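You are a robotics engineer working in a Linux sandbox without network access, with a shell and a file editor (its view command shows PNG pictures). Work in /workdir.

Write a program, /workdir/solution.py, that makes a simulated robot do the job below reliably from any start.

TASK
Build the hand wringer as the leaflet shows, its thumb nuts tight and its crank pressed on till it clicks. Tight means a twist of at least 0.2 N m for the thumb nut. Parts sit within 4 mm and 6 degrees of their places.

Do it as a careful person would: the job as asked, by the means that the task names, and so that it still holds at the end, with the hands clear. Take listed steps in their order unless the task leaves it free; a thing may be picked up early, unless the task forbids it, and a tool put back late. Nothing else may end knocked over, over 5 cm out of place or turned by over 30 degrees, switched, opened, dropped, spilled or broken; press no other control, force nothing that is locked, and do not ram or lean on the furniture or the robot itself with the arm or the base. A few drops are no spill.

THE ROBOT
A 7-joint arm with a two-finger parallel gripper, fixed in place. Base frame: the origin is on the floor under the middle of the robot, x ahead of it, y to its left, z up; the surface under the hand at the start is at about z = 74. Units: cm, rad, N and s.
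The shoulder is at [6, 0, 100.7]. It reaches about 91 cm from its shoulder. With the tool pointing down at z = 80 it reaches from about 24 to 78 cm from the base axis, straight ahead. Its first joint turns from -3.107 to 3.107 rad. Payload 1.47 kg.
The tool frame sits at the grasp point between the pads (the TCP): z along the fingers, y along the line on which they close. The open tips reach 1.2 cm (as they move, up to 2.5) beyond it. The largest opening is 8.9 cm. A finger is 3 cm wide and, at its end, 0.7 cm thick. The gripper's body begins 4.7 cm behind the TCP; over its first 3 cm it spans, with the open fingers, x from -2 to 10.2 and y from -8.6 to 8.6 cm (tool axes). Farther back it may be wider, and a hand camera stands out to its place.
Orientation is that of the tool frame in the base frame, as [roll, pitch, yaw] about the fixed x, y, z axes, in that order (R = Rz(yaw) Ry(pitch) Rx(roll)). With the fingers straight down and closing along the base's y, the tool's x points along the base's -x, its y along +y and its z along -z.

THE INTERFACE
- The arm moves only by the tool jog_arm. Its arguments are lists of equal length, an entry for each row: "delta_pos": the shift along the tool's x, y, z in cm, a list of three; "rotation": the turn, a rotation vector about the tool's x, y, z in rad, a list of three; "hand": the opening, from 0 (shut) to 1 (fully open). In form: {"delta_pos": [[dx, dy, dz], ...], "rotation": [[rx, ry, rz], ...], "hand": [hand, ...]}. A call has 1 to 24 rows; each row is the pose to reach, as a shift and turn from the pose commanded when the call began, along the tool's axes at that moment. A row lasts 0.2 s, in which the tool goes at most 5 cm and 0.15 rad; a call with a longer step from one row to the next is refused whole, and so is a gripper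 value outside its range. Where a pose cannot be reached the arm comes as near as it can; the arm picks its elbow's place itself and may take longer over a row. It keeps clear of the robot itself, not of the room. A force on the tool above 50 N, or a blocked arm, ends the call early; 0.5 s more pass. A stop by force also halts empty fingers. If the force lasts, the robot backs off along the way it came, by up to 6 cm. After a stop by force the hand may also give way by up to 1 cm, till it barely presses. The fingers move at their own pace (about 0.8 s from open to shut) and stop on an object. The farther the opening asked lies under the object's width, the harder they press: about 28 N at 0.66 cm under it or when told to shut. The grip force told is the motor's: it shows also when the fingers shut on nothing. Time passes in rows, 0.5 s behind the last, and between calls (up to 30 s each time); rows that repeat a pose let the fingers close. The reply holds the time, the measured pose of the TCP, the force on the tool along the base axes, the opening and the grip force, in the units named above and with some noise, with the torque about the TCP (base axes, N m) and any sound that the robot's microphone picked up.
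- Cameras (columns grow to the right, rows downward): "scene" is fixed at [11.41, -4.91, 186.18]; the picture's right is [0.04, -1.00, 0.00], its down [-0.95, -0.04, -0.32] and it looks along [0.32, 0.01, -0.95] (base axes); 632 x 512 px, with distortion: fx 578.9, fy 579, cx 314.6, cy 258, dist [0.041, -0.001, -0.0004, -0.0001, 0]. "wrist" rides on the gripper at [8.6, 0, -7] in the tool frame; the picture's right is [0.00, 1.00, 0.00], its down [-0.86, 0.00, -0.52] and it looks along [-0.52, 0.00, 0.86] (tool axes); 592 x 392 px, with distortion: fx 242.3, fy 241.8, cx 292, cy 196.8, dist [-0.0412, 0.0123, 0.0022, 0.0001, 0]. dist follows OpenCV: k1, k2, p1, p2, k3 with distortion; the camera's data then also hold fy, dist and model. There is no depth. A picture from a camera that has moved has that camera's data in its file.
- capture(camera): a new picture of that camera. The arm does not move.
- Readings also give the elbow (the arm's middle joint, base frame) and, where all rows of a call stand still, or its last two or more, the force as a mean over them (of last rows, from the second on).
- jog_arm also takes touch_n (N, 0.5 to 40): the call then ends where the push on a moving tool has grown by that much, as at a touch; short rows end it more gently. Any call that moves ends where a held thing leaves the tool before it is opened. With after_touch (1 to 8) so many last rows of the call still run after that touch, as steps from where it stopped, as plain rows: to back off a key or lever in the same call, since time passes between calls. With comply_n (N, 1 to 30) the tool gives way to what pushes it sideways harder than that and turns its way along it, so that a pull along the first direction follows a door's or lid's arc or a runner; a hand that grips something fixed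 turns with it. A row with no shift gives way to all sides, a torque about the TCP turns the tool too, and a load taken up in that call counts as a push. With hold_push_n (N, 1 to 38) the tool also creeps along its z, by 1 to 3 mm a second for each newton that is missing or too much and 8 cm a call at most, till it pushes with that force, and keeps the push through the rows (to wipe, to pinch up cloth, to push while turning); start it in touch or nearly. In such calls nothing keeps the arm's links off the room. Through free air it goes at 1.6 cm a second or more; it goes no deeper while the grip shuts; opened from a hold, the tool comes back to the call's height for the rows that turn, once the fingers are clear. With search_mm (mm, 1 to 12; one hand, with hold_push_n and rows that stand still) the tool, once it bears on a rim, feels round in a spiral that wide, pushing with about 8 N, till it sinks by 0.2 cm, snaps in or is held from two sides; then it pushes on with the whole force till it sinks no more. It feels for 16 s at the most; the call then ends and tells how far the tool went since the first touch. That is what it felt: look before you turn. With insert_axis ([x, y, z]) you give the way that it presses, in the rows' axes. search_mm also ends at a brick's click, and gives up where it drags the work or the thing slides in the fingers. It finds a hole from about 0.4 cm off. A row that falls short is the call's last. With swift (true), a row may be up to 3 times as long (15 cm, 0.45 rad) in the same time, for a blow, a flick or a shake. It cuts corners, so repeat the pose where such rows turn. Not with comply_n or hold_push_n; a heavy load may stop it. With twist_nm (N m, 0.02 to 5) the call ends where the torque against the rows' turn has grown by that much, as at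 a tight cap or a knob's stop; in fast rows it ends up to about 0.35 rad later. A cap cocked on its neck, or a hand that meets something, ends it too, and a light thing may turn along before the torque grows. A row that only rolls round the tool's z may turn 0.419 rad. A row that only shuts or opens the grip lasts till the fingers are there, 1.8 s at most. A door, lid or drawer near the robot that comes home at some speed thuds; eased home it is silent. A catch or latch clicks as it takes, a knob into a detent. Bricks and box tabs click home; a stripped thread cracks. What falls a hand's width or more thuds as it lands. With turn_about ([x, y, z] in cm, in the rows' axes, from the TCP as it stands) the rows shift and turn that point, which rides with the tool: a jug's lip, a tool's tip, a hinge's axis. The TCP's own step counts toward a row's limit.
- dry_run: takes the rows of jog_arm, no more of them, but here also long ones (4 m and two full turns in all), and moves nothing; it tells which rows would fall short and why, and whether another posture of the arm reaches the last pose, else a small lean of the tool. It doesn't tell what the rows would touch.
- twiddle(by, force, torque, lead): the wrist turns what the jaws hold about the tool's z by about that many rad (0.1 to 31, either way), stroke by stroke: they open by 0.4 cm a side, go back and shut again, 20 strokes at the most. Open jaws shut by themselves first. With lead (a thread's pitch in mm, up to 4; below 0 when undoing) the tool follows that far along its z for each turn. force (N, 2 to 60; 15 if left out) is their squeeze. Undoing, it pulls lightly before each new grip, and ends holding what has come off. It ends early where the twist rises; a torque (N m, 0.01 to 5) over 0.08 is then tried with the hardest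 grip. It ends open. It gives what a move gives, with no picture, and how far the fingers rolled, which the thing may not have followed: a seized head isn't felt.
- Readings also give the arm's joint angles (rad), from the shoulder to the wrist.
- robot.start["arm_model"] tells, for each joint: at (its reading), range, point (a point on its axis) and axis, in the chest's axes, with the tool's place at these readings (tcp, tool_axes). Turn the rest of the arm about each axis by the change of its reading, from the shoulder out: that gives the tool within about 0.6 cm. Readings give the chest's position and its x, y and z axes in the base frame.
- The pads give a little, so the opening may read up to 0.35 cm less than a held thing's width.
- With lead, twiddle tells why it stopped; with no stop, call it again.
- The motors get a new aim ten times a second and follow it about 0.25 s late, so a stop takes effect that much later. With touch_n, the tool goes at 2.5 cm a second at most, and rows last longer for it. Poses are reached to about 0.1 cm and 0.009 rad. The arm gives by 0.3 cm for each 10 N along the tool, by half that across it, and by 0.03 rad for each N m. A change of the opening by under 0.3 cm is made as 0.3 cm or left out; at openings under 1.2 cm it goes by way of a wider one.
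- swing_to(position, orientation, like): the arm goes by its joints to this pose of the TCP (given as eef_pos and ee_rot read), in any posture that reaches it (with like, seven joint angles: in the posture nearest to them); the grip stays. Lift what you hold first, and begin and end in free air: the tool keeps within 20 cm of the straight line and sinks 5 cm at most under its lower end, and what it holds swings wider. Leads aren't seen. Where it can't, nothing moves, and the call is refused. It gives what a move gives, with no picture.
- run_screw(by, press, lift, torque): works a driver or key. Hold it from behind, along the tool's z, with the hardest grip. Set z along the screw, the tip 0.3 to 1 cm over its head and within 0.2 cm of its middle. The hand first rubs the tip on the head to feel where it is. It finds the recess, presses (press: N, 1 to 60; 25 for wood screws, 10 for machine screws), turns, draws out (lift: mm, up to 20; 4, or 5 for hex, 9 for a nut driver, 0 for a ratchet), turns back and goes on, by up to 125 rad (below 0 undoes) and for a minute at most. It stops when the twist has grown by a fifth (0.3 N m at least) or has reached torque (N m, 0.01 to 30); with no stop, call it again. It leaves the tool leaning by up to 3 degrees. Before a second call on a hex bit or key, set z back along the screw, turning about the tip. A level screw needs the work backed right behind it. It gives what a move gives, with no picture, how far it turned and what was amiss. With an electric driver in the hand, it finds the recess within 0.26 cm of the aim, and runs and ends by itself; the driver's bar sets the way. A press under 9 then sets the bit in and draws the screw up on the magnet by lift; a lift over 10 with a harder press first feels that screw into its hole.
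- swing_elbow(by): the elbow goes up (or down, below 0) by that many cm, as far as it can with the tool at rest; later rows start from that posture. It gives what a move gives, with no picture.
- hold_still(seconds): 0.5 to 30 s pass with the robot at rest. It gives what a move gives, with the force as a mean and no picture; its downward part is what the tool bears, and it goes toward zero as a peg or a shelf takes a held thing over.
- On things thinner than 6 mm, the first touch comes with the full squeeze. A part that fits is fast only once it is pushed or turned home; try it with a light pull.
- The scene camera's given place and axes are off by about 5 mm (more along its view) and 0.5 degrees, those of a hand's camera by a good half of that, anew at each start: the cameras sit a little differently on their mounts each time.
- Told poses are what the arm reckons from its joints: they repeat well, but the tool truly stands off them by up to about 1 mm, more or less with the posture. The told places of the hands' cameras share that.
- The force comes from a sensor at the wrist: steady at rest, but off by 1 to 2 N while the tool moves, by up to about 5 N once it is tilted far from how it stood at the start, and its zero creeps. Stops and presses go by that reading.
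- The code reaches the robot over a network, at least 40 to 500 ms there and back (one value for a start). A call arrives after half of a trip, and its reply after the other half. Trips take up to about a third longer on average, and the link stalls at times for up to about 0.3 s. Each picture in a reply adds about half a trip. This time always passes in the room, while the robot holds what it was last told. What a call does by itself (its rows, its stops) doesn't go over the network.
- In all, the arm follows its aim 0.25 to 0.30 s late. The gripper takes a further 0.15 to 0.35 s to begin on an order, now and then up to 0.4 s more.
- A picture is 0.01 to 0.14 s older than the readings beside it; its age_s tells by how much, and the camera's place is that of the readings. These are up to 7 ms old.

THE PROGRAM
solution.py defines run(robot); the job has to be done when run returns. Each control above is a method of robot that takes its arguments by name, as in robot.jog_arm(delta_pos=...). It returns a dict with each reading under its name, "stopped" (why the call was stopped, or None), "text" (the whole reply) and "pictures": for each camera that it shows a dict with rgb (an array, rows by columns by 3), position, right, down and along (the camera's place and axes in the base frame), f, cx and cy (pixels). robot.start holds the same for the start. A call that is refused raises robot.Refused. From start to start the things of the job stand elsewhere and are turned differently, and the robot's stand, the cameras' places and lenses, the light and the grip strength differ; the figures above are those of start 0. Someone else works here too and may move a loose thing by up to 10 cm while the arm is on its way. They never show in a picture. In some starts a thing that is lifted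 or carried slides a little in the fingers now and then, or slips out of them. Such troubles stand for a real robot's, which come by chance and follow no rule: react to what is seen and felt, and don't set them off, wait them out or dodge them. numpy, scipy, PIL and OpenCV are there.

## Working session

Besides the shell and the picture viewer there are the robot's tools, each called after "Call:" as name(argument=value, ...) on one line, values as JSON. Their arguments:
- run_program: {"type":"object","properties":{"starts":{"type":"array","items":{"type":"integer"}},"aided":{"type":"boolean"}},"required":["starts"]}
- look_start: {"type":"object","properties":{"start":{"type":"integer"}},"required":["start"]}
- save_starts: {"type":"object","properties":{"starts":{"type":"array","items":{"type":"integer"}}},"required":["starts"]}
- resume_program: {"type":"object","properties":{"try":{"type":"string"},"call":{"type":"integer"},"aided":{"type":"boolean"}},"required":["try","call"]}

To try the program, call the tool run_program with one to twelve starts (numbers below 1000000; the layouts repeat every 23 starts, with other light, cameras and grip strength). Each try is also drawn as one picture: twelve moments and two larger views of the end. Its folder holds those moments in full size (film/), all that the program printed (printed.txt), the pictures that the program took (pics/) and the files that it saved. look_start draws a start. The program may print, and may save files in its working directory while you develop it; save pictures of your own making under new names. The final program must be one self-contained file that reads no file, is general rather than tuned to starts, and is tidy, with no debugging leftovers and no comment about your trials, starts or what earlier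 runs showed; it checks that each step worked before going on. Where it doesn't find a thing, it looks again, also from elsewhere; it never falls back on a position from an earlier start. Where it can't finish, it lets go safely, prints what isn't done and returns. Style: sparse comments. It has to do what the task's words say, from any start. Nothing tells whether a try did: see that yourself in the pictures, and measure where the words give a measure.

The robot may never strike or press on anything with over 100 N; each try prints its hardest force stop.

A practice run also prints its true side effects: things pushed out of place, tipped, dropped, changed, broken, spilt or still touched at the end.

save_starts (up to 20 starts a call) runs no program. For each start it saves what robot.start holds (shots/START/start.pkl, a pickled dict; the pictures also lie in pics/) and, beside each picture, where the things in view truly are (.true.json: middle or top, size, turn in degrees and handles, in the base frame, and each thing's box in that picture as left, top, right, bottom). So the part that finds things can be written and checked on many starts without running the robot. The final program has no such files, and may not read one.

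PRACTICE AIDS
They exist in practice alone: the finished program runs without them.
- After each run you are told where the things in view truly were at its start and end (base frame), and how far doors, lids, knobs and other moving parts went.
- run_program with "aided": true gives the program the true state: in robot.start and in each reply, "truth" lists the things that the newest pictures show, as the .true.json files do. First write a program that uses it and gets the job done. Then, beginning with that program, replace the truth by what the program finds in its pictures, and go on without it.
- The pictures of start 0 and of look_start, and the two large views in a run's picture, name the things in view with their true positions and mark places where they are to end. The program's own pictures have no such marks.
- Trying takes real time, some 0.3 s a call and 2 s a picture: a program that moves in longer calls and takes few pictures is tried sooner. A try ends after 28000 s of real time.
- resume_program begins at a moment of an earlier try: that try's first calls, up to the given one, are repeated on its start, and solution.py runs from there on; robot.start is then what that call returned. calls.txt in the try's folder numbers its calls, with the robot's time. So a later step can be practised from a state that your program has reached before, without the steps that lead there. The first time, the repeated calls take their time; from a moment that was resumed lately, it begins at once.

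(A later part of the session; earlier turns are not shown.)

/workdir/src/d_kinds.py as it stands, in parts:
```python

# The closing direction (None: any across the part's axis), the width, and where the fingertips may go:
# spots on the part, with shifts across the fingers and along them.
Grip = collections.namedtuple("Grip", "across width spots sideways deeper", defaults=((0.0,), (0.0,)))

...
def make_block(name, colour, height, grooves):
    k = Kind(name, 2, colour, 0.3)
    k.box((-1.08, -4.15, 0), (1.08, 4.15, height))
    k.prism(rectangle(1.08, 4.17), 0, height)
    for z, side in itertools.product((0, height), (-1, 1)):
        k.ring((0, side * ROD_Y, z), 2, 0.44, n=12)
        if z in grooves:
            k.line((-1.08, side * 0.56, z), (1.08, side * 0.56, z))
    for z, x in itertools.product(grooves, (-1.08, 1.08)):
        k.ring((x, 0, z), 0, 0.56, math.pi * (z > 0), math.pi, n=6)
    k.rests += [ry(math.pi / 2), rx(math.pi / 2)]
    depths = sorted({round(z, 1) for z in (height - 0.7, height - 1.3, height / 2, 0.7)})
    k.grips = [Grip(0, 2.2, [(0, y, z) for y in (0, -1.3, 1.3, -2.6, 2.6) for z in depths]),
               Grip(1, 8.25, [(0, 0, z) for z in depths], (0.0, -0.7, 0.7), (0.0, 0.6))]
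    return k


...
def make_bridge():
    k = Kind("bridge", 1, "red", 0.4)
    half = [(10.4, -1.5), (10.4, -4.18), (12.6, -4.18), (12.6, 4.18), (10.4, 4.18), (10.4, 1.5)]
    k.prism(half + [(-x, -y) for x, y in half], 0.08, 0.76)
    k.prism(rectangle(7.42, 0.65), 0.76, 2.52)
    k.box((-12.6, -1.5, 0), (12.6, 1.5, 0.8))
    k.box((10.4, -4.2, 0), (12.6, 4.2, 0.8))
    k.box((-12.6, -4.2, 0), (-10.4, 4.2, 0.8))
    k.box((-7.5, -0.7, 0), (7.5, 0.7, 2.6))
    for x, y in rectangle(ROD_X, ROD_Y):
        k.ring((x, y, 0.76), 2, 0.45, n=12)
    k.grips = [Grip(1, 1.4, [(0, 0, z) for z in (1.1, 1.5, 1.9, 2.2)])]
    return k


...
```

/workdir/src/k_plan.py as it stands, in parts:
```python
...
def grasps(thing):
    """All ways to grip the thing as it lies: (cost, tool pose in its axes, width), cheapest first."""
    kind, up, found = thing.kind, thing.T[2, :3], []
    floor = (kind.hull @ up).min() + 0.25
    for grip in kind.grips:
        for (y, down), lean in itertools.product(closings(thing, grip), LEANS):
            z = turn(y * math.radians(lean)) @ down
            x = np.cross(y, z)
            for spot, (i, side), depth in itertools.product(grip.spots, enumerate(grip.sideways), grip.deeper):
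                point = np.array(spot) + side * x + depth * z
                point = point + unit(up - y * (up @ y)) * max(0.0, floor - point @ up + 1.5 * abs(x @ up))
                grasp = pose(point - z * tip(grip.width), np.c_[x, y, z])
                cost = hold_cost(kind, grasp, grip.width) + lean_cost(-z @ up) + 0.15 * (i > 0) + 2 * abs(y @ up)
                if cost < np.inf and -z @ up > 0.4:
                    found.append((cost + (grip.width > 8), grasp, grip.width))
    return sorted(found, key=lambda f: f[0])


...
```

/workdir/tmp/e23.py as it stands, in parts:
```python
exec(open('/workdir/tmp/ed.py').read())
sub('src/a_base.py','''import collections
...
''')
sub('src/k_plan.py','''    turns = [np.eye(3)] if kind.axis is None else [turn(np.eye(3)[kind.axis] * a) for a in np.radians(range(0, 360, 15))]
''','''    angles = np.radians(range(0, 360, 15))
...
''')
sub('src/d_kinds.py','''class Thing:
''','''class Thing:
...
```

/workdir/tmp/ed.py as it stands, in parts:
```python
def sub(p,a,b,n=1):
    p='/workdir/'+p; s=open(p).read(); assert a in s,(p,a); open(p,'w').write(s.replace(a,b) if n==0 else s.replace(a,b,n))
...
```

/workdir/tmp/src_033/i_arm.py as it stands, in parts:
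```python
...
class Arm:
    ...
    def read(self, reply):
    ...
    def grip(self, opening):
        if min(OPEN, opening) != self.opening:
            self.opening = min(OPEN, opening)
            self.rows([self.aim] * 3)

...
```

```bash
cd /workdir && cp -r src tmp/src_035 && cat > tmp/e24.py <<'EOF'
exec(open('tmp/ed.py').read())
sub('src/d_kinds.py','''# The closing direction (None: any across the part's axis), the width, and where the fingertips may go:
# spots on the part, with shifts across the fingers and along them.
Grip = collections.namedtuple("Grip", "across width spots sideways deeper", defaults=((0.0,), (0.0,)))''',
'''# The closing direction (None: any across the part's axis), the width, where the fingertips may go
# (spots on the part, with shifts across the fingers and along them), and the extra cost of a makeshift grip.
Grip = collections.namedtuple("Grip", "across width spots sideways deeper cost", defaults=((0.0,), (0.0,), 0.0))''')
sub('src/d_kinds.py','''(0.0, -0.7, 0.7), (0.0, 0.6))]''','''(0.0, -0.7, 0.7), (0.0, 0.6), cost=1.0)]''')
sub('src/d_kinds.py','''    k.grips = [Grip(1, 1.4, [(0, 0, z) for z in (1.1, 1.5, 1.9, 2.2)])]''',
'''    k.grips = [Grip(1, 1.4, [(0, 0, z) for z in (1.1, 1.5, 1.9, 2.2)]),
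               Grip(1, 1.4, [(x, 0, 1.1) for x in (-3, 3, -5.5, 5.5)], cost=6.0)]''')
sub('src/k_plan.py','''found.append((cost + (grip.width > 8), grasp, grip.width))''','''found.append((cost + grip.cost, grasp, grip.width))''')
EOF
python3 tmp/e24.py && bash tmp/mk.sh && cat tmp/sim.py | head -80
```

```text
ok
# kinematic simulation: sim.py SEED world...   (world = start number with fit2.pkl or data.pkl)
__name__='x'
exec(open('/workdir/tmp/rp.py').read())
def world_of(n):
    if n<200:
        d=rundir(n); D=pickle.load(open(d+'/data.pkl','rb')); m,th=pickle.load(open(d+'/fit2.pkl','rb')); st=dict(D['start'])
    else:
        D=data(n); s=[s for s in D['snaps'] if len(s['things'])>10][0]; th=[(t[0],t[1]) for t in s['things']]; st=dict(D['start']); d=rdir(n)
    st['pictures']={c:json.load(open('%s/pics/000_%s.json'%(d,c))) for c in ('wrist','scene')}
    st.setdefault('stopped',None)
    return st,[Thing(KN[a],T) for a,T in th]
NOTES=[]
def note(*a): NOTES.append(' '.join(str(x) for x in a))
class Sim:
    class Refused(Exception): pass
    def __init__(s,st):
        s.start=st; s.kin=Kinematics(st); s.q=np.array(st['joint angles']); s.T=s.aim=T_of(st); s.w=8.88; s.job=None; s.calls=0; s.t=0
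        s.q=s.kin.descend(s.T,s.q,s.q,0,True)
    def reply(s,stopped=None):
        s.calls+=1
        return {'eef_pos':s.T[:3,3].tolist(),'ee_rot':Rotation.from_matrix(s.T[:3,:3]).as_euler('xyz').tolist(),'joint angles':s.q.tolist(),'grip_width':s.w,'ft_force':[0,0,0],'stopped':stopped,'gripper_force':0,'fingers rolled':38}
    def check(s,T,q,what,lim):
        a=s.job.arm; r=a.room(T,q)
        if r<lim: note('CLOSE %.2f'%r,what,sys._getframe(4).f_code.co_name,s.job.todo and s.job.todo[0][0].name)
    def jog_arm(s,delta_pos,rotation,hand,**o):
        A=s.aim; caller=sys._getframe(2).f_code.co_name; prev=A
        for d,r in zip(delta_pos,rotation):
            T=A@pose(d,turn(r)); far,ang=apart(prev,T); assert far<5 and ang<.15,(far,ang); prev=T
            s.t+=max(.2,far/2.5 if 'touch_n' in o else 0)
            q=s.kin.descend(T,s.q,s.q,0.02,True); F=s.kin.forward(q)[0]
            if apart(F,T)[0]>.2 or apart(F,T)[1]>.02:
                note('SHORT',caller,sys._getframe(3).f_code.co_name,q); s.q,s.T,s.aim=q,F,F; return s.reply()
            if np.abs(q-s.q).max()>.6: note('JUMP',caller,s.q,q)
            s.q,s.T,s.aim=q,T,T
            if caller=='steer': s.check(T,q,'steer',0.3)
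        s.t+=.7
        s.w=hand[-1]*OPEN if hand[-1]>0 else (s.w if s.job.arm.load else s.job.want)
        return s.reply()
    def swing_to(s,position,orientation,like):
        s.T=s.aim=pose(position,Rotation.from_euler('xyz',orientation).as_matrix()); s.t+=1+np.abs(s.q-like).max(); s.q=np.array(like)
        if s.q[1]<-.85: note('LOWQ1',s.q,sys._getframe(4).f_code.co_name)
        return s.reply()
    def twiddle(s,**k): s.w=4; s.t+=140; return s.reply('rose to the torque')
Sight.snap=lambda s:1
def _look(s,t):
    v=s.close_views(t)
    if len(v)<2: note('VIEWS',len(v),t.kind.name,t.middle)
    return t
Sight.look=_look; Sight.confirm=lambda s,t:True; Sight.memorise=lambda s:None; Sight.check_load=lambda s,v:True; Sight.track_bed=lambda s,v:True
Sight.check_seat=lambda s,t:t
def _survey(s):
    s.arm.grip(OPEN); th=s.world.things; s.world.things=[]
    v=s.sweep(53, 40, (-48, -24, 0, 24, 48)); s.world.things=th; bed=s.world.of(BED)[0]; facing = s.outward(bed.middle) + math.pi
    near = s.visit(eye_pose(bed.T[:3, 3] + 6 * UP, facing + a, 0.35, 31) for a in (-1.9, 0, 1.9))
    if len(v)<5 or len(near)<2: note('SURVEY',len(v),len(near))
Sight.survey=_survey
def _search(s,k): raise Failure('missing '+k[0].name)
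Sight.search=_search
def _fit(s,T,seat,drop): return s.arm.line(moved(T,UP*drop))
Job.lower=Job.press_on=_fit
def _thread(s,T,seat,_):
    arm=s.arm; arm.line(moved(T,UP*.85)); axis = pose((T @ inv(arm.grasp))[:3, 3])
    arm.rows([axis @ pose(R=rz(-a)) @ inv(axis) @ arm.aim for a in np.arange(0.1, 1.55, 0.1)]); return True
Job.start_thread=_thread
_pick=Job.pick
_hang=Job.hang
def hang(s,c):
    s.want=2.0
    if s.planner.handle_grip(c) is None: note('NO HANDLE GRIP')
    _hang(s,c)
Job.hang=hang
def pick(s,t,take): s.want=take.width; return _pick(s,t,take)
Job.pick=pick
_drag=Job.drag
def drag(s,T,shift):
    s.want=0; _drag(s,T,shift); p=s.world.of(PAN)[0]; p.T=moved(p.T,shift-1.9*unit(shift))
Job.drag=drag
_sd=Job.set_down
def sd(s,put):
    t=s.arm.load; _sd(s,put); t.T=put.goal; note('set down',t.kind.name,'flips',flips(t.kind,t.T[:3,:3]),'drop',put.drop,'%.1f'%put.cost)
```

```bash
cd /workdir && cat src/i_arm.py src/j_sight.py
```

```text
class Lost(Trouble):
    """The held part left the fingers."""

    def __init__(self, thing):
        super().__init__(f"the {thing.kind.name} slipped out of the fingers")
        self.thing = thing


class NoWay(Trouble):
    """The arm cannot get to a pose."""


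class Arm:
    """Moves the hand, keeping it and its load clear of what is known."""

    def __init__(self, robot, world):
        self.robot, self.world, self.kin = robot, world, Kinematics(robot.start)
        self.load, self.grasp = None, None
        self.read(robot.start)
        self.aim = self.T
        self.opening = 0.0 if self.reply["gripper_force"] > 10 else min(OPEN, self.width)

    def read(self, reply):
        self.reply = reply
        self.T = pose(reply["eef_pos"], Rotation.from_euler("xyz", reply["ee_rot"]).as_matrix())
        self.q, self.width = np.array(reply["joint angles"]), reply["grip_width"]
        self.force = np.array(reply.get("mean force", reply["ft_force"]))
        self.stopped = reply["stopped"] or ""
        self.clicked = any(sound in str(reply.get("heard", "")) for sound in ("snap", "click"))
        if self.load:
            self.load.T = self.T @ inv(self.grasp)

    def after(self, reply, goal):
        self.read(reply)
        fell_short = apart(self.T, goal)[0] > 0.3 + 0.04 * np.linalg.norm(self.force)
        self.aim = self.T if self.stopped or fell_short else goal
        if self.load and ("left the tool" in self.stopped or (self.opening == 0 and self.width < 0.5)):
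            lost, self.load = self.load, None
            raise Lost(lost)
        return not self.stopped

    def rows(self, poses, **options):
        """Runs through the poses; False if something stopped the tool."""
        for i in range(0, len(poses), 24):
            steps = [inv(self.aim) @ T for T in poses[i:i + 24]]
            reply = self.robot.jog_arm(delta_pos=[D[:3, 3].tolist() for D in steps],
                                       rotation=[rotvec(D[:3, :3]).tolist() for D in steps],
                                       hand=[self.opening / OPEN] * len(steps), **options)
            if not self.after(reply, poses[i:i + 24][-1]):
                return False
        return True

    def line(self, T, step=3.0, rest=0, **options):
        start, (far, angle) = self.aim, apart(self.aim, T)
        n = int(max(far / step, angle / 0.12)) + 1
        done = self.rows([between(start, T, (i + 1) / n) for i in range(n)] + [T] * rest, **options)
        if "as far along" in self.stopped:
            self.aim = between(start, T, (self.T - start)[:3, 3] @ (T - start)[:3, 3] / (far * far + 1e-9))
        return done

    def grip(self, opening):
        if min(OPEN, opening) != self.opening:
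            self.opening = min(OPEN, opening)
            self.rows([self.aim] * 3)

    def release(self, opening):
        self.load = None
        self.grip(opening)

    def twiddle(self, by, **options):
        self.load = None
        self.read(self.robot.twiddle(by=by, **options))
        self.aim, self.opening = self.T, self.width

    def bulk(self, T, q=None):
        """The hand at T, with its load and forearm, as balls."""
        balls = [placed(T, hand_balls(round(self.width, 1)))]
        if self.load:
            balls.append(specks(apply(T @ inv(self.grasp), self.load.kind.skin)))
        if q is not None:
            balls.append(self.kin.links(q))
        return np.vstack(balls)

    def room(self, T, q=None):
        return self.world.clearance(self.bulk(T, q), skip=[self.load])

    def can_stand(self, T):
        q = self.kin.solve(T, self.q)
        return q is not None and self.room(T, q) >= 2.0

    @staticmethod
    def stations(A, B):
        far, angle = apart(A, B)
        return [between(A, B, f) for f in np.linspace(0, 1, int(max(far / 2.5, angle / 0.12)) + 2)]

    def clear_line(self, A, B, margin):
        needed = min(margin, self.room(A) - 0.15, self.room(B) - 0.15)
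        return all(self.room(T) >= needed for T in self.stations(A, B)[1:-1])

    def steer(self, T):
        """Goes straight to T: fast in the open, feeling its way near things."""
        poses = self.stations(self.aim, T)
        near = np.array([self.room(P) < 2.0 for P in poses])
        for careful, leg in itertools.groupby(zip(near[:-1] | near[1:], poses[1:]), lambda pair: pair[0]):
            if not self.rows([P for _, P in leg], **({"touch_n": 12} if careful else {})):
                self.line(moved(self.aim, 1.5 * unit((poses[0] - poses[-1])[:3, 3])), step=0.5)
                raise NoWay("the way was blocked")

    def gate(self, T, height):
        """A pose at `height` or more over T, drawn aside or leaned as far as needed, and its joints."""
        inward = -unit((T[:3, 3] - self.kin.shoulder) * [1, 1, 0])
        aside = np.cross(UP, inward)
        for (lean, side), margin, pull in itertools.product(((0, 0), (0.35, 0), (0.2, 6), (0.2, -6)), (0.3, 0.08),
                                                            (0, 3, -3, 6, -6, 10, 15)):
            G = pose(T[:3, 3] + UP * max(0.0, height - T[2, 3]) + inward * pull + aside * side,
                     turn(aside * lean) @ T[:3, :3])
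            q = self.kin.solve(G, self.q, margin)
            if q is not None and self.clear_line(T, G, 1.0):
                return G, q
        return None, None

    def sweep(self, a, b):
        """Waypoints for going by the joints from a to b; None if that passes close to anything."""
        n = int(np.abs(b - a).max() / 0.05) + 2
        path = [a + (b - a) * f for f in np.linspace(0, 1, n)]
        poses = [self.kin.forward(q)[0] for q in path]
        if any(self.world.headroom(self.bulk(T, q)) < 0 or self.room(T, q) < 3.0 for T, q in zip(poses, path)):
            return None
        for pieces in range(1, 6):
            marks = np.linspace(0, n - 1, pieces + 1).round().astype(int)
            if all(self.bow(poses[i:j + 1]) < 9 for i, j in zip(marks, marks[1:])):
                break
        return [(poses[i], path[i]) for i in marks[1:]]

    @staticmethod
    def bow(poses):
        X = np.array([T[:3, 3] for T in poses])
        sag = min(X[0, 2], X[-1, 2]) - X[:, 2].min()
        return max(np.linalg.norm(X - np.linspace(X[0], X[-1], len(X)), axis=1).max(), 3 * sag)

    def swing(self, T, q, halvings=2):
        try:
            reply = self.robot.swing_to(position=T[:3, 3].tolist(), like=q.tolist(),
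                                        orientation=Rotation.from_matrix(T[:3, :3]).as_euler("xyz").tolist())
        except self.robot.Refused as why:
            if halvings:
                half = (self.q + q) / 2
                self.swing(self.kin.forward(half)[0], half, halvings - 1)
                self.swing(T, q, halvings - 1)
            elif self.clear_line(self.aim, T, 2.0):
                self.steer(T)
            else:
                raise NoWay(f"a swing was refused: {why}")
            return
        if not self.after(reply, T):
            raise NoWay(f"a swing was stopped: {self.stopped}")

    def travel(self, T):
        """Goes to T through free air."""
        q = self.kin.stretch(T, self.q)
        if q is None:
            raise NoWay("a pose is out of reach")
        if np.abs(q - self.q).max() > 0.9 or apart(self.aim, T)[0] > 18 or not self.clear_line(self.aim, T, 2.0):
            self.cross(T)
        for _ in range(2):
            if apart(self.aim, self.T)[0] > 0.25:
                self.aim = self.T
            if max(apart(self.aim, T)) > 0.005:
                self.steer(T)
        if apart(self.T, T)[0] > 0.5:
            raise NoWay("the arm fell short")

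    def get_to(self, T):
        try:
            self.travel(T)
        except NoWay:
            return False
        return True

    def cross(self, T):
        for height in np.arange(min(self.aim[2, 3], T[2, 3]), TABLE + 45, 3.0):
            (A, _), (B, b) = self.gate(self.aim, height), self.gate(T, height)
            if A is None or B is None:
                continue
            stops = self.sweep(self.kin.descend(A, self.q, self.q, 0.0, True), b)
            if stops:
                if apart(self.aim, A)[0] > 0.01:
                    self.steer(A)
                for stop in stops[:-1] + [(B, b)]:
                    self.swing(*stop)
                return
        raise NoWay("there is no free way")


def eye_pose(target, yaw, tilt, distance):
    """The tool pose that shows `target` from `distance`, the camera facing `yaw` and tilted up by `tilt`."""
    R = downward(yaw, tilt - CAMERA_TILT)
    ray = flat(yaw) * math.sin(tilt - 0.1) - UP * math.cos(tilt - 0.1)
    return pose(np.asarray(target) - distance * ray - R @ CAMERA, R)


def fits(T, seat):
    return all(np.less(apart(T, seat), (0.33, 0.1)))


class Sight:
    """Takes pictures with the hand's camera and keeps the world up to date."""

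    def __init__(self, robot, arm, world):
        self.robot, self.arm, self.world = robot, arm, world
        self.mount, self.tone, self.searches = np.eye(4), None, 0
        self.recent, self.likenesses, self.grasp = [], [], None
        self.shift = np.array(robot.start["pictures"]["wrist"]["position"]) - apply(arm.T, CAMERA)
        scene = robot.start["pictures"]["scene"]
        eye, along = np.array(scene["position"]), np.array(scene["along"])
        self.centre = eye + along * (TABLE - eye[2]) / along[2]

    def snap(self):
        view = View(self.robot.capture(camera="wrist")["pictures"]["wrist"], self.mount, self.shift)
        view.hide_hand(self.arm.width)
        if self.tone is not None:
            view.colours = colour_maps(view.rgb, self.tone)
        if self.arm.load:
            self.arm.load.T = view.tool @ inv(self.arm.grasp)
        return view

    def outward(self, point):
        return heading(point - self.arm.kin.shoulder)

    def visit(self, poses, most=99):
        """Pictures from those of the poses that the arm can get to."""
        views = []
        for T in poses:
            if len(views) < most and self.arm.can_stand(T) and self.arm.get_to(T):
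                views.append(self.snap())
        return views

    def sweep(self, radius, height, degrees):
        angles = self.outward(self.centre) + np.radians(degrees)
        if wrap(self.outward(self.arm.T[:3, 3]) - angles.mean()) > 0:
            angles = angles[::-1]
        foot = np.r_[self.arm.kin.shoulder[:2], TABLE]
        return self.visit(eye_pose(foot + flat(a) * radius, a + math.pi, 0.0, height) for a in angles)

    def survey(self):
        """Calibrates the hand's camera and finds everything on the table."""
        world = self.world
        self.arm.grip(OPEN)
        views = self.sweep(53, 40, (-48, -24, 0, 24, 48))
        if len(views) < 3:
            raise Trouble("the table cannot be looked over")
        hand_view = copy.copy(views[0])
        hand_view.rgb = np.sort([v.rgb for v in views], axis=0)[-2]
        hand_view.free = np.ones_like(hand_view.free)
        place_camera(hand_view)
        calibrate(hand_view, [], [], [], (3, 2, 1.5))
        self.tone = table_tone(views)
        for view in views:
            view.hide_hand(OPEN)
            view.colours = colour_maps(view.rgb, self.tone)
        self.find_leaflet(views)
        world.detect(views, [BED] + BOARDS, self.centre, 70)
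        while not world.of(BED):
            self.search([BED])
        bed = world.of(BED)[0]
        facing = self.outward(bed.middle) + math.pi
        near = self.visit(eye_pose(bed.T[:3, 3] + 6 * UP, facing + a, 0.35, 31) for a in (-1.9, 0, 1.9))
        calibrate(hand_view, [bed], views + near, world.things, (4, 3, 2, 2, 1.5, 1.5))
        for kinds in (PARTS[:4], PARTS[4:]):
            world.detect(views, kinds, self.centre, 70)

    def find_leaflet(self, views):
        pictures = [reply["pictures"]["scene"] for reply in (self.robot.start, self.robot.capture(camera="scene"))]
        scenes = [View(picture, np.eye(4), 0) for picture in pictures]
        for view in scenes:
            view.colours = colour_maps(view.rgb, table_tone(scenes))
        for group in (scenes, views):
            if not self.world.of(LEAFLET):
                self.world.detect(group, [LEAFLET], self.centre, 60)

    def search(self, kinds):
        """Looks over the whole table again, from other places each time."""
        self.searches += 1
        if self.searches > 8:
            raise Trouble(f"the {kinds[0].name} is nowhere to be seen")
        radius, height = ((45, 33), (62, 33), (53, 40), (38, 35))[(self.searches - 1) % 4]
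        views = self.sweep(radius, height, np.arange(-60, 61, 20) + (7, -7, 0)[self.searches % 3])
        if views:
            self.world.detect(views, kinds, self.centre, 85)

    def viewpoints(self, thing, distance):
        """Tool poses round a thing, those first from which most of it shows."""
        X = apply(thing.T, thing.kind.marrow[:40])
        others = [t for t in self.world.things if t is not thing and t is not self.arm.load]
        options = []
        for rank, (turned, tilt) in enumerate(((0.7, 0.45), (-0.7, 0.45), (1.3, 0.35), (-1.3, 0.35), (0.0, 0.35),
                                               (0.0, 0.0), (0.9, -0.15), (-0.9, -0.15), (0.0, -0.3), (0.0, -0.55))):
            T = eye_pose(thing.middle, self.outward(thing.middle) + math.pi + turned, tilt, distance)
            hidden = np.any([t.entry(X, apply(T, CAMERA) - X) < 1 for t in others], axis=0).mean()
            options.append((0.05 * rank + hidden, T))
        return [T for _, T in sorted(options, key=lambda option: option[0])]

    def close_views(self, thing):
        distance = 21 + 0.6 * max(0.0, thing.kind.radius - 5)
        self.recent = self.visit(self.viewpoints(thing, distance) + self.viewpoints(thing, distance + 9), 2)
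        return self.recent

    def look(self, thing):
        """Looks closely at a loose thing and its neighbours; gives it as it lies now, or None."""
        world, kind = self.world, thing.kind
        views = self.close_views(thing)
        near = {t.kind for t in world.loose() if t.distance(thing.middle[None])[0] < 10 + kind.radius}
        for group, radius in ((PARTS[:4], 13), (PARTS[4:], 8 + 0.5 * kind.radius)):
            kinds = [k for k in group if k in near or k is kind or len(world.of(k)) < k.count]
            if kinds and views:
                world.detect(views, kinds, thing.middle, radius, close=True)
        if thing in world.things:
            world.things.remove(thing)
        thing = self.nearest(kind, thing.middle, 4.0)
        if thing and views and kind.radius < 8:
            world.try_leaning(thing, views)
        return thing

    def nearest(self, kind, point, within):
        found = [(np.linalg.norm((t.middle - point)[:2]), t) for t in self.world.loose() if t.kind is kind]
        return min((f for f in found if f[0] < within), key=lambda f: f[0], default=(0, None))[1]

    def look_around(self, kind, point):
        """Looks for a part that has gone from near `point`."""
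        foot = np.r_[point[:2], TABLE]
        options = ((0.8, 0.3), (-0.8, 0.3), (0.0, 0.0), (0.0, -0.35), (0.8, -0.2), (-0.8, -0.2))
        views = self.visit((eye_pose(foot, self.outward(foot) + math.pi + a, tilt, 34) for a, tilt in options), 3)
        if views:
            self.world.detect(views, [kind], foot, 22)

    def refit(self, thing, views, firm, higher=0.0):
        """A copy of the thing, fitted to the pictures and scored; None if too little of it is in view."""
        others = [t for t in self.world.things if t is not thing]
        guess = Thing(thing.kind, moved(thing.T, higher * UP))
        refine(guess, views, others, firm, (4, 3, 2, 1.5, 1.5))
        return guess if judge(guess, views, others) else None

    def confirm(self, thing):
        """Fits a part to one more picture; False if it is not where it was seen."""
        view, firm = self.snap(), firmness(0.1, 0.01, spin=0.03)
        now = self.refit(thing, [view], firm)
        if now and now.score < 0.2:
            return False
        thing.T = (self.refit(thing, self.recent + [view], firm) or thing).T
        return True

    def check_seat(self, thing):
        """A part that was just let go, as the pictures show it; None if it is not to be seen there."""
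        for look in (lambda: [self.snap()], lambda: self.close_views(thing)):
            views, seen = look(), None
            self.track_bed(views)
            for higher in (0.0, 0.6, 1.2):
                guess = self.refit(thing, views, firmness(0.15, 0.05, 0.25), higher)
                if guess and guess.score > (seen.score + 0.05 if seen else 0.2):
                    seen = guess
                if seen and fits(seen.T, thing.T):
                    return seen
        return seen

    def memorise(self):
        """Fits the gripped part to a picture and learns the edges that it shows."""
        view, load = self.snap(), self.arm.load
        refine(load, [view], [], slackness(view.tool, 0.06, 0.06, 0.02), (3, 2, 1.5))
        self.grasp = self.arm.grasp = inv(load.T) @ view.tool
        self.likenesses = [(kind, share / (edges_met(view, Thing(kind, load.T)) + 3))
                           for kind, share in ((likeness(view, load, self.world.things), 0.7), (load.kind, 0.3))]

    def check_load(self, view):
        """Measures how the held part has slid in the fingers; False if that cannot be made out."""
        load, (x, y, z) = self.arm.load, view.tool[:3, :3].T
        load.T = view.tool @ inv(self.grasp)
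        pads, angle = apply(view.tool, (0, 0, 1.5)), min(0.4, 1.5 / load.kind.radius)
        pivot = np.r_[np.cross(y, load.middle - pads), y]
        aside, deeper, fall = (np.r_[d, 0, 0, 0] for d in (x, z, unit(y * y[2] - UP)))
        fine = lattice((aside, 0.2, 13), (deeper, 0.2, 13), (pivot, angle / 4, 13))
        guesses = []
        for spans in ((), ((pivot, angle, 41), (fall, 0.15, 5)), ((fall, 1.0, 41), (pivot, angle / 3, 13)),
                      ((aside, 0.4, 11), (deeper, 0.4, 11), (pivot, angle / 2, 15)),
                      ((aside, 1.0, 17), (deeper, 1.0, 17), (pivot, angle, 13))):
            guess = Thing(self.likenesses[0][0], load.T)
            if spans:
                leap(guess, [view], [], lattice(*spans), 34)
                leap(guess, [view], [], fine, 8, 0.75)
            refine(guess, [view], [], slackness(view.tool, 0.1, 0.2, 0.03), (3, 2, 1.5, 1.5))
            guess.score = sum(weight * edges_met(view, Thing(kind, guess.T)) for kind, weight in self.likenesses)
            slide = np.linalg.norm(apply(guess.T @ inv(load.T), pads) - pads)
            guess.evidence = guess.score - 0.08 * slide - 0.6 * apart(guess.T, load.T)[1] - 0.05 * bool(spans)
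            guesses.append(guess)
        best = max(guesses, key=lambda guess: guess.evidence)
        load.score = best.score
        if best.score < 0.33:
            return False
        load.T, self.arm.grasp = best.T, inv(best.T) @ view.tool
        if best is not guesses[0]:
            self.grasp = self.arm.grasp
        return True

    def track_bed(self, views):
        """Fits the bed to new pictures; False if they do not show it where it was."""
        seen = self.refit(self.world.of(BED)[0], views, firmness(0.04, 1e-4, 0.04, 0.002))
        if not seen or seen.score < 0.25:
            return False
        self.world.move_bed(seen.T)
        return True

    def find_bed(self):
        """Finds the bed again, with what is built on it, looking past the held part."""
        world, here = self.world, self.arm.aim
        if any(self.track_bed(self.visit([moved(here, here[:3, 1] * side + 5 * UP)])) for side in (12, -12)):
            return
        bed = world.of(BED)[0]
        foot = bed.T[:3, 3]
        poses = ((eye_pose(foot, self.outward(foot) + math.pi + a, 0.2, 40), side) for a, side in
                 ((-1.0, 16), (-1.0, -16), (1.0, 16), (1.0, -16), (0.0, 16), (0.0, -16)))
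        views = self.visit((T @ pose((0, side, 0)) for T, side in poses), 4)
        built = [t for t in world.things if t.seat is not None]
        rest = [t for t in world.things if t is not bed and t not in built and t is not self.arm.load]
        best = Thing(BED, bed.T)
        for guess in [best] + list(world.guess(views, [BED], foot, 16, False, [])):
            if guess.T[:3, 0] @ bed.T[:3, 0] < 0:
                guess.T = guess.T @ pose(R=rz(math.pi))
            for _ in range(2):
                world.settle(guess, views, rest + [Thing(t.kind, guess.T @ t.seat) for t in built], False)
            best = max(best, guess, key=lambda t: t.evidence)
        if best.score < 0.25:
            raise Trouble("the bed is not to be seen")
        # These far views are less exact than the close ones before, and count only if the bed has clearly moved.
        if any(np.greater(apart(best.T, bed.T), (0.45, 0.025))):
            world.move_bed(moved(best.T, UP * (bed.T - best.T)[2, 3]))
```

```bash
cd /workdir && export OMP_NUM_THREADS=1 OPENBLAS_NUM_THREADS=1 && (timeout 560 python3 tmp/sim.py 1 322 329 333 334 335 337 > tmp/s1a.txt 2>&1 &) ; timeout 560 python3 tmp/sim.py 1 339 340 341 342 343 344 > tmp/s1b.txt 2>&1; sleep 5; cut -c1-200 tmp/s1a.txt tmp/s1b.txt | grep -v "set down" | head -70
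```

```text
== 322 layout 0 seed 1 ok missing 0 calls 450 t1876 cpu73
    plan pedestal block flips 2 [ 43. -11.  76.] None 11s 
    plan pedestal block flips 2 [ 43. -11.  76.] 0.4+6.0 3s 
    plan thumb nut flips 1 [ 68. -31.  75.] None 0s 
    plan thumb nut flips 1 [ 68. -31.  75.] None 5s 
    plan thumb nut flips 1 [ 68. -31.  75.] 1.8+9.0 1s 
    plan thumb nut flips 1 [ 38. -38.  76.] None 0s 
== 329 layout 7 seed 1 ok missing 0 calls 445 t1870 cpu133
    plan spring flips 0 [78. 27. 76.] 1.2+1.2 25s 
    plan thumb nut flips 2 [71. 27. 76.] None 0s 
    plan thumb nut flips 2 [71. 27. 76.] 2.8+6.1 49s 
    plan thumb nut flips 1 [50. 24. 76.] None 0s 
    plan crank flips 0 [72. 37. 76.] None 1s 
== 333 layout 11 seed 1 FAIL the bridge cannot be gripped bridge missing 0 calls 253 t437 cpu56
    plan drip pan flips 0 [48. 52. 75.] 5.9+0.0 0s 
    plan bridge flips 0 [48. 63. 76.] None 2s 
    plan bridge flips 0 [48. 63. 76.] None 0s x19
    !! the bridge cannot be gripped ['fetch', 'step', 'step'] x10
== 334 layout 12 seed 1 ok missing 0 calls 430 t1854 cpu118
    plan pressure block flips 2 [55. 32. 77.] None 7s 
    plan pressure block flips 2 [55. 32. 77.] 1.1+4.6 8s 
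    plan spring flips 0 [81. 23. 75.] 1.2+1.0 33s 
    plan thumb nut flips 0 [76. 25. 76.] None 2s 
== 339 layout 17 seed 1 ok missing 0 calls 392 t1791 cpu63
    plan spring flips 1 [79. 15. 75.] 2.4+3.0 13s 
    plan thumb nut flips 1 [62. 17. 76.] None 0s 
== 340 layout 18 seed 1 ok missing 0 calls 428 t1838 cpu62
    plan pedestal block flips 2 [ 40. -23.  77.] None 5s 
    plan pedestal block flips 2 [ 40. -23.  77.] 0.8+6.2 5s 
    plan thumb nut flips 1 [ 44. -10.  75.] None 0s 
    plan thumb nut flips 1 [ 44. -10.  75.] 5.9+1.3 1s 
== 341 layout 19 seed 1 FAIL the bridge cannot be gripped bridge missing 0 calls 261 t474 cpu56
    plan pedestal block flips 1 [35. 34. 75.] 3.7+1.9 2s 
    JUMP line [ 0.45 -0.15  0.87  3.1   0.19 -0.77 -3.03] [-0.49 -0.65  1.65  3.06 -0.36 -0.98 -2.35] 
    plan bridge flips 0 [ 4. 83. 76.] None 5s 
    plan bridge flips 0 [ 4. 83. 76.] None 0s x19
    !! the bridge cannot be gripped ['fetch', 'step', 'step'] x10
== 342 layout 20 seed 1 ok missing 0 calls 434 t1857 cpu124
    plan pedestal block flips 0 [78.  5. 76.] 1.0+1.0 15s 
    plan spring flips 0 [78. 12. 76.] 1.5+0.9 19s 
    plan spring flips 0 [80. 22. 76.] 1.5+1.4 24s 
    plan thumb nut flips 2 [52. 26. 75.] None 0s 
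    plan thumb nut flips 2 [52. 26. 75.] 2.7+8.8 18s 
    plan thumb nut flips 1 [54. 14. 76.] None 0s 
    plan crank flips 0 [76. 26. 76.] None 1s 
== 343 layout 21 seed 1 ok missing 1 calls 383 t1500 cpu67
    plan pedestal block flips 2 [48. 35. 76.] None 8s 
    plan pedestal block flips 2 [48. 35. 76.] 0.6+6.1 5s 
    plan wooden block flips 1 [55. 19. 76.] 2.5+4.1 6s 
    SHORT line _fit [ 3.03 -0.8  -2.03  3.06  0.26 -1.64  2.5 ] 
== 344 layout 22 seed 1 ok missing 0 calls 398 t1782 cpu55
    plan pressure block flips 2 [51. 15. 77.] None 4s 
    plan pressure block flips 2 [51. 15. 77.] 0.7+5.8 3s 
```

```bash
cd /workdir && cat > tmp/e25.py <<'EOF'
exec(open('tmp/ed.py').read())
sub('src/d_kinds.py','''    k.grips = [Grip(1, 1.4, [(0, 0, z) for z in (1.1, 1.5, 1.9, 2.2)]),
               Grip(1, 1.4, [(x, 0, 1.1) for x in (-3, 3, -5.5, 5.5)], cost=6.0)]''','''    k.grips = [Grip(1, 1.4, [(0, 0, z) for z in (1.1, 1.5, 1.9, 2.2)])]''')
EOF
python3 tmp/e25.py && bash tmp/mk.sh && pkill -f sim.py; diff -r src tmp/src_035
```

```text
ok
diff -r src/d_kinds.py tmp/src_035/d_kinds.py
3,5c3,5
< # The closing direction (None: any across the part's axis), the width, where the fingertips may go
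< # (spots on the part, with shifts across the fingers and along them), and the extra cost of a makeshift grip.
< Grip = collections.namedtuple("Grip", "across width spots sideways deeper cost", defaults=((0.0,), (0.0,), 0.0))
---
> # The closing direction (None: any across the part's axis), the width, and where the fingertips may go:
> # spots on the part, with shifts across the fingers and along them.
> Grip = collections.namedtuple("Grip", "across width spots sideways deeper", defaults=((0.0,), (0.0,)))
82c82
<                Grip(1, 8.25, [(0, 0, z) for z in depths], (0.0, -0.7, 0.7), (0.0, 0.6), cost=1.0)]
---
>                Grip(1, 8.25, [(0, 0, z) for z in depths], (0.0, -0.7, 0.7), (0.0, 0.6))]
diff -r src/k_plan.py tmp/src_035/k_plan.py
63c63
<                     found.append((cost + grip.cost, grasp, grip.width))
---
>                     found.append((cost + (grip.width > 8), grasp, grip.width))
```

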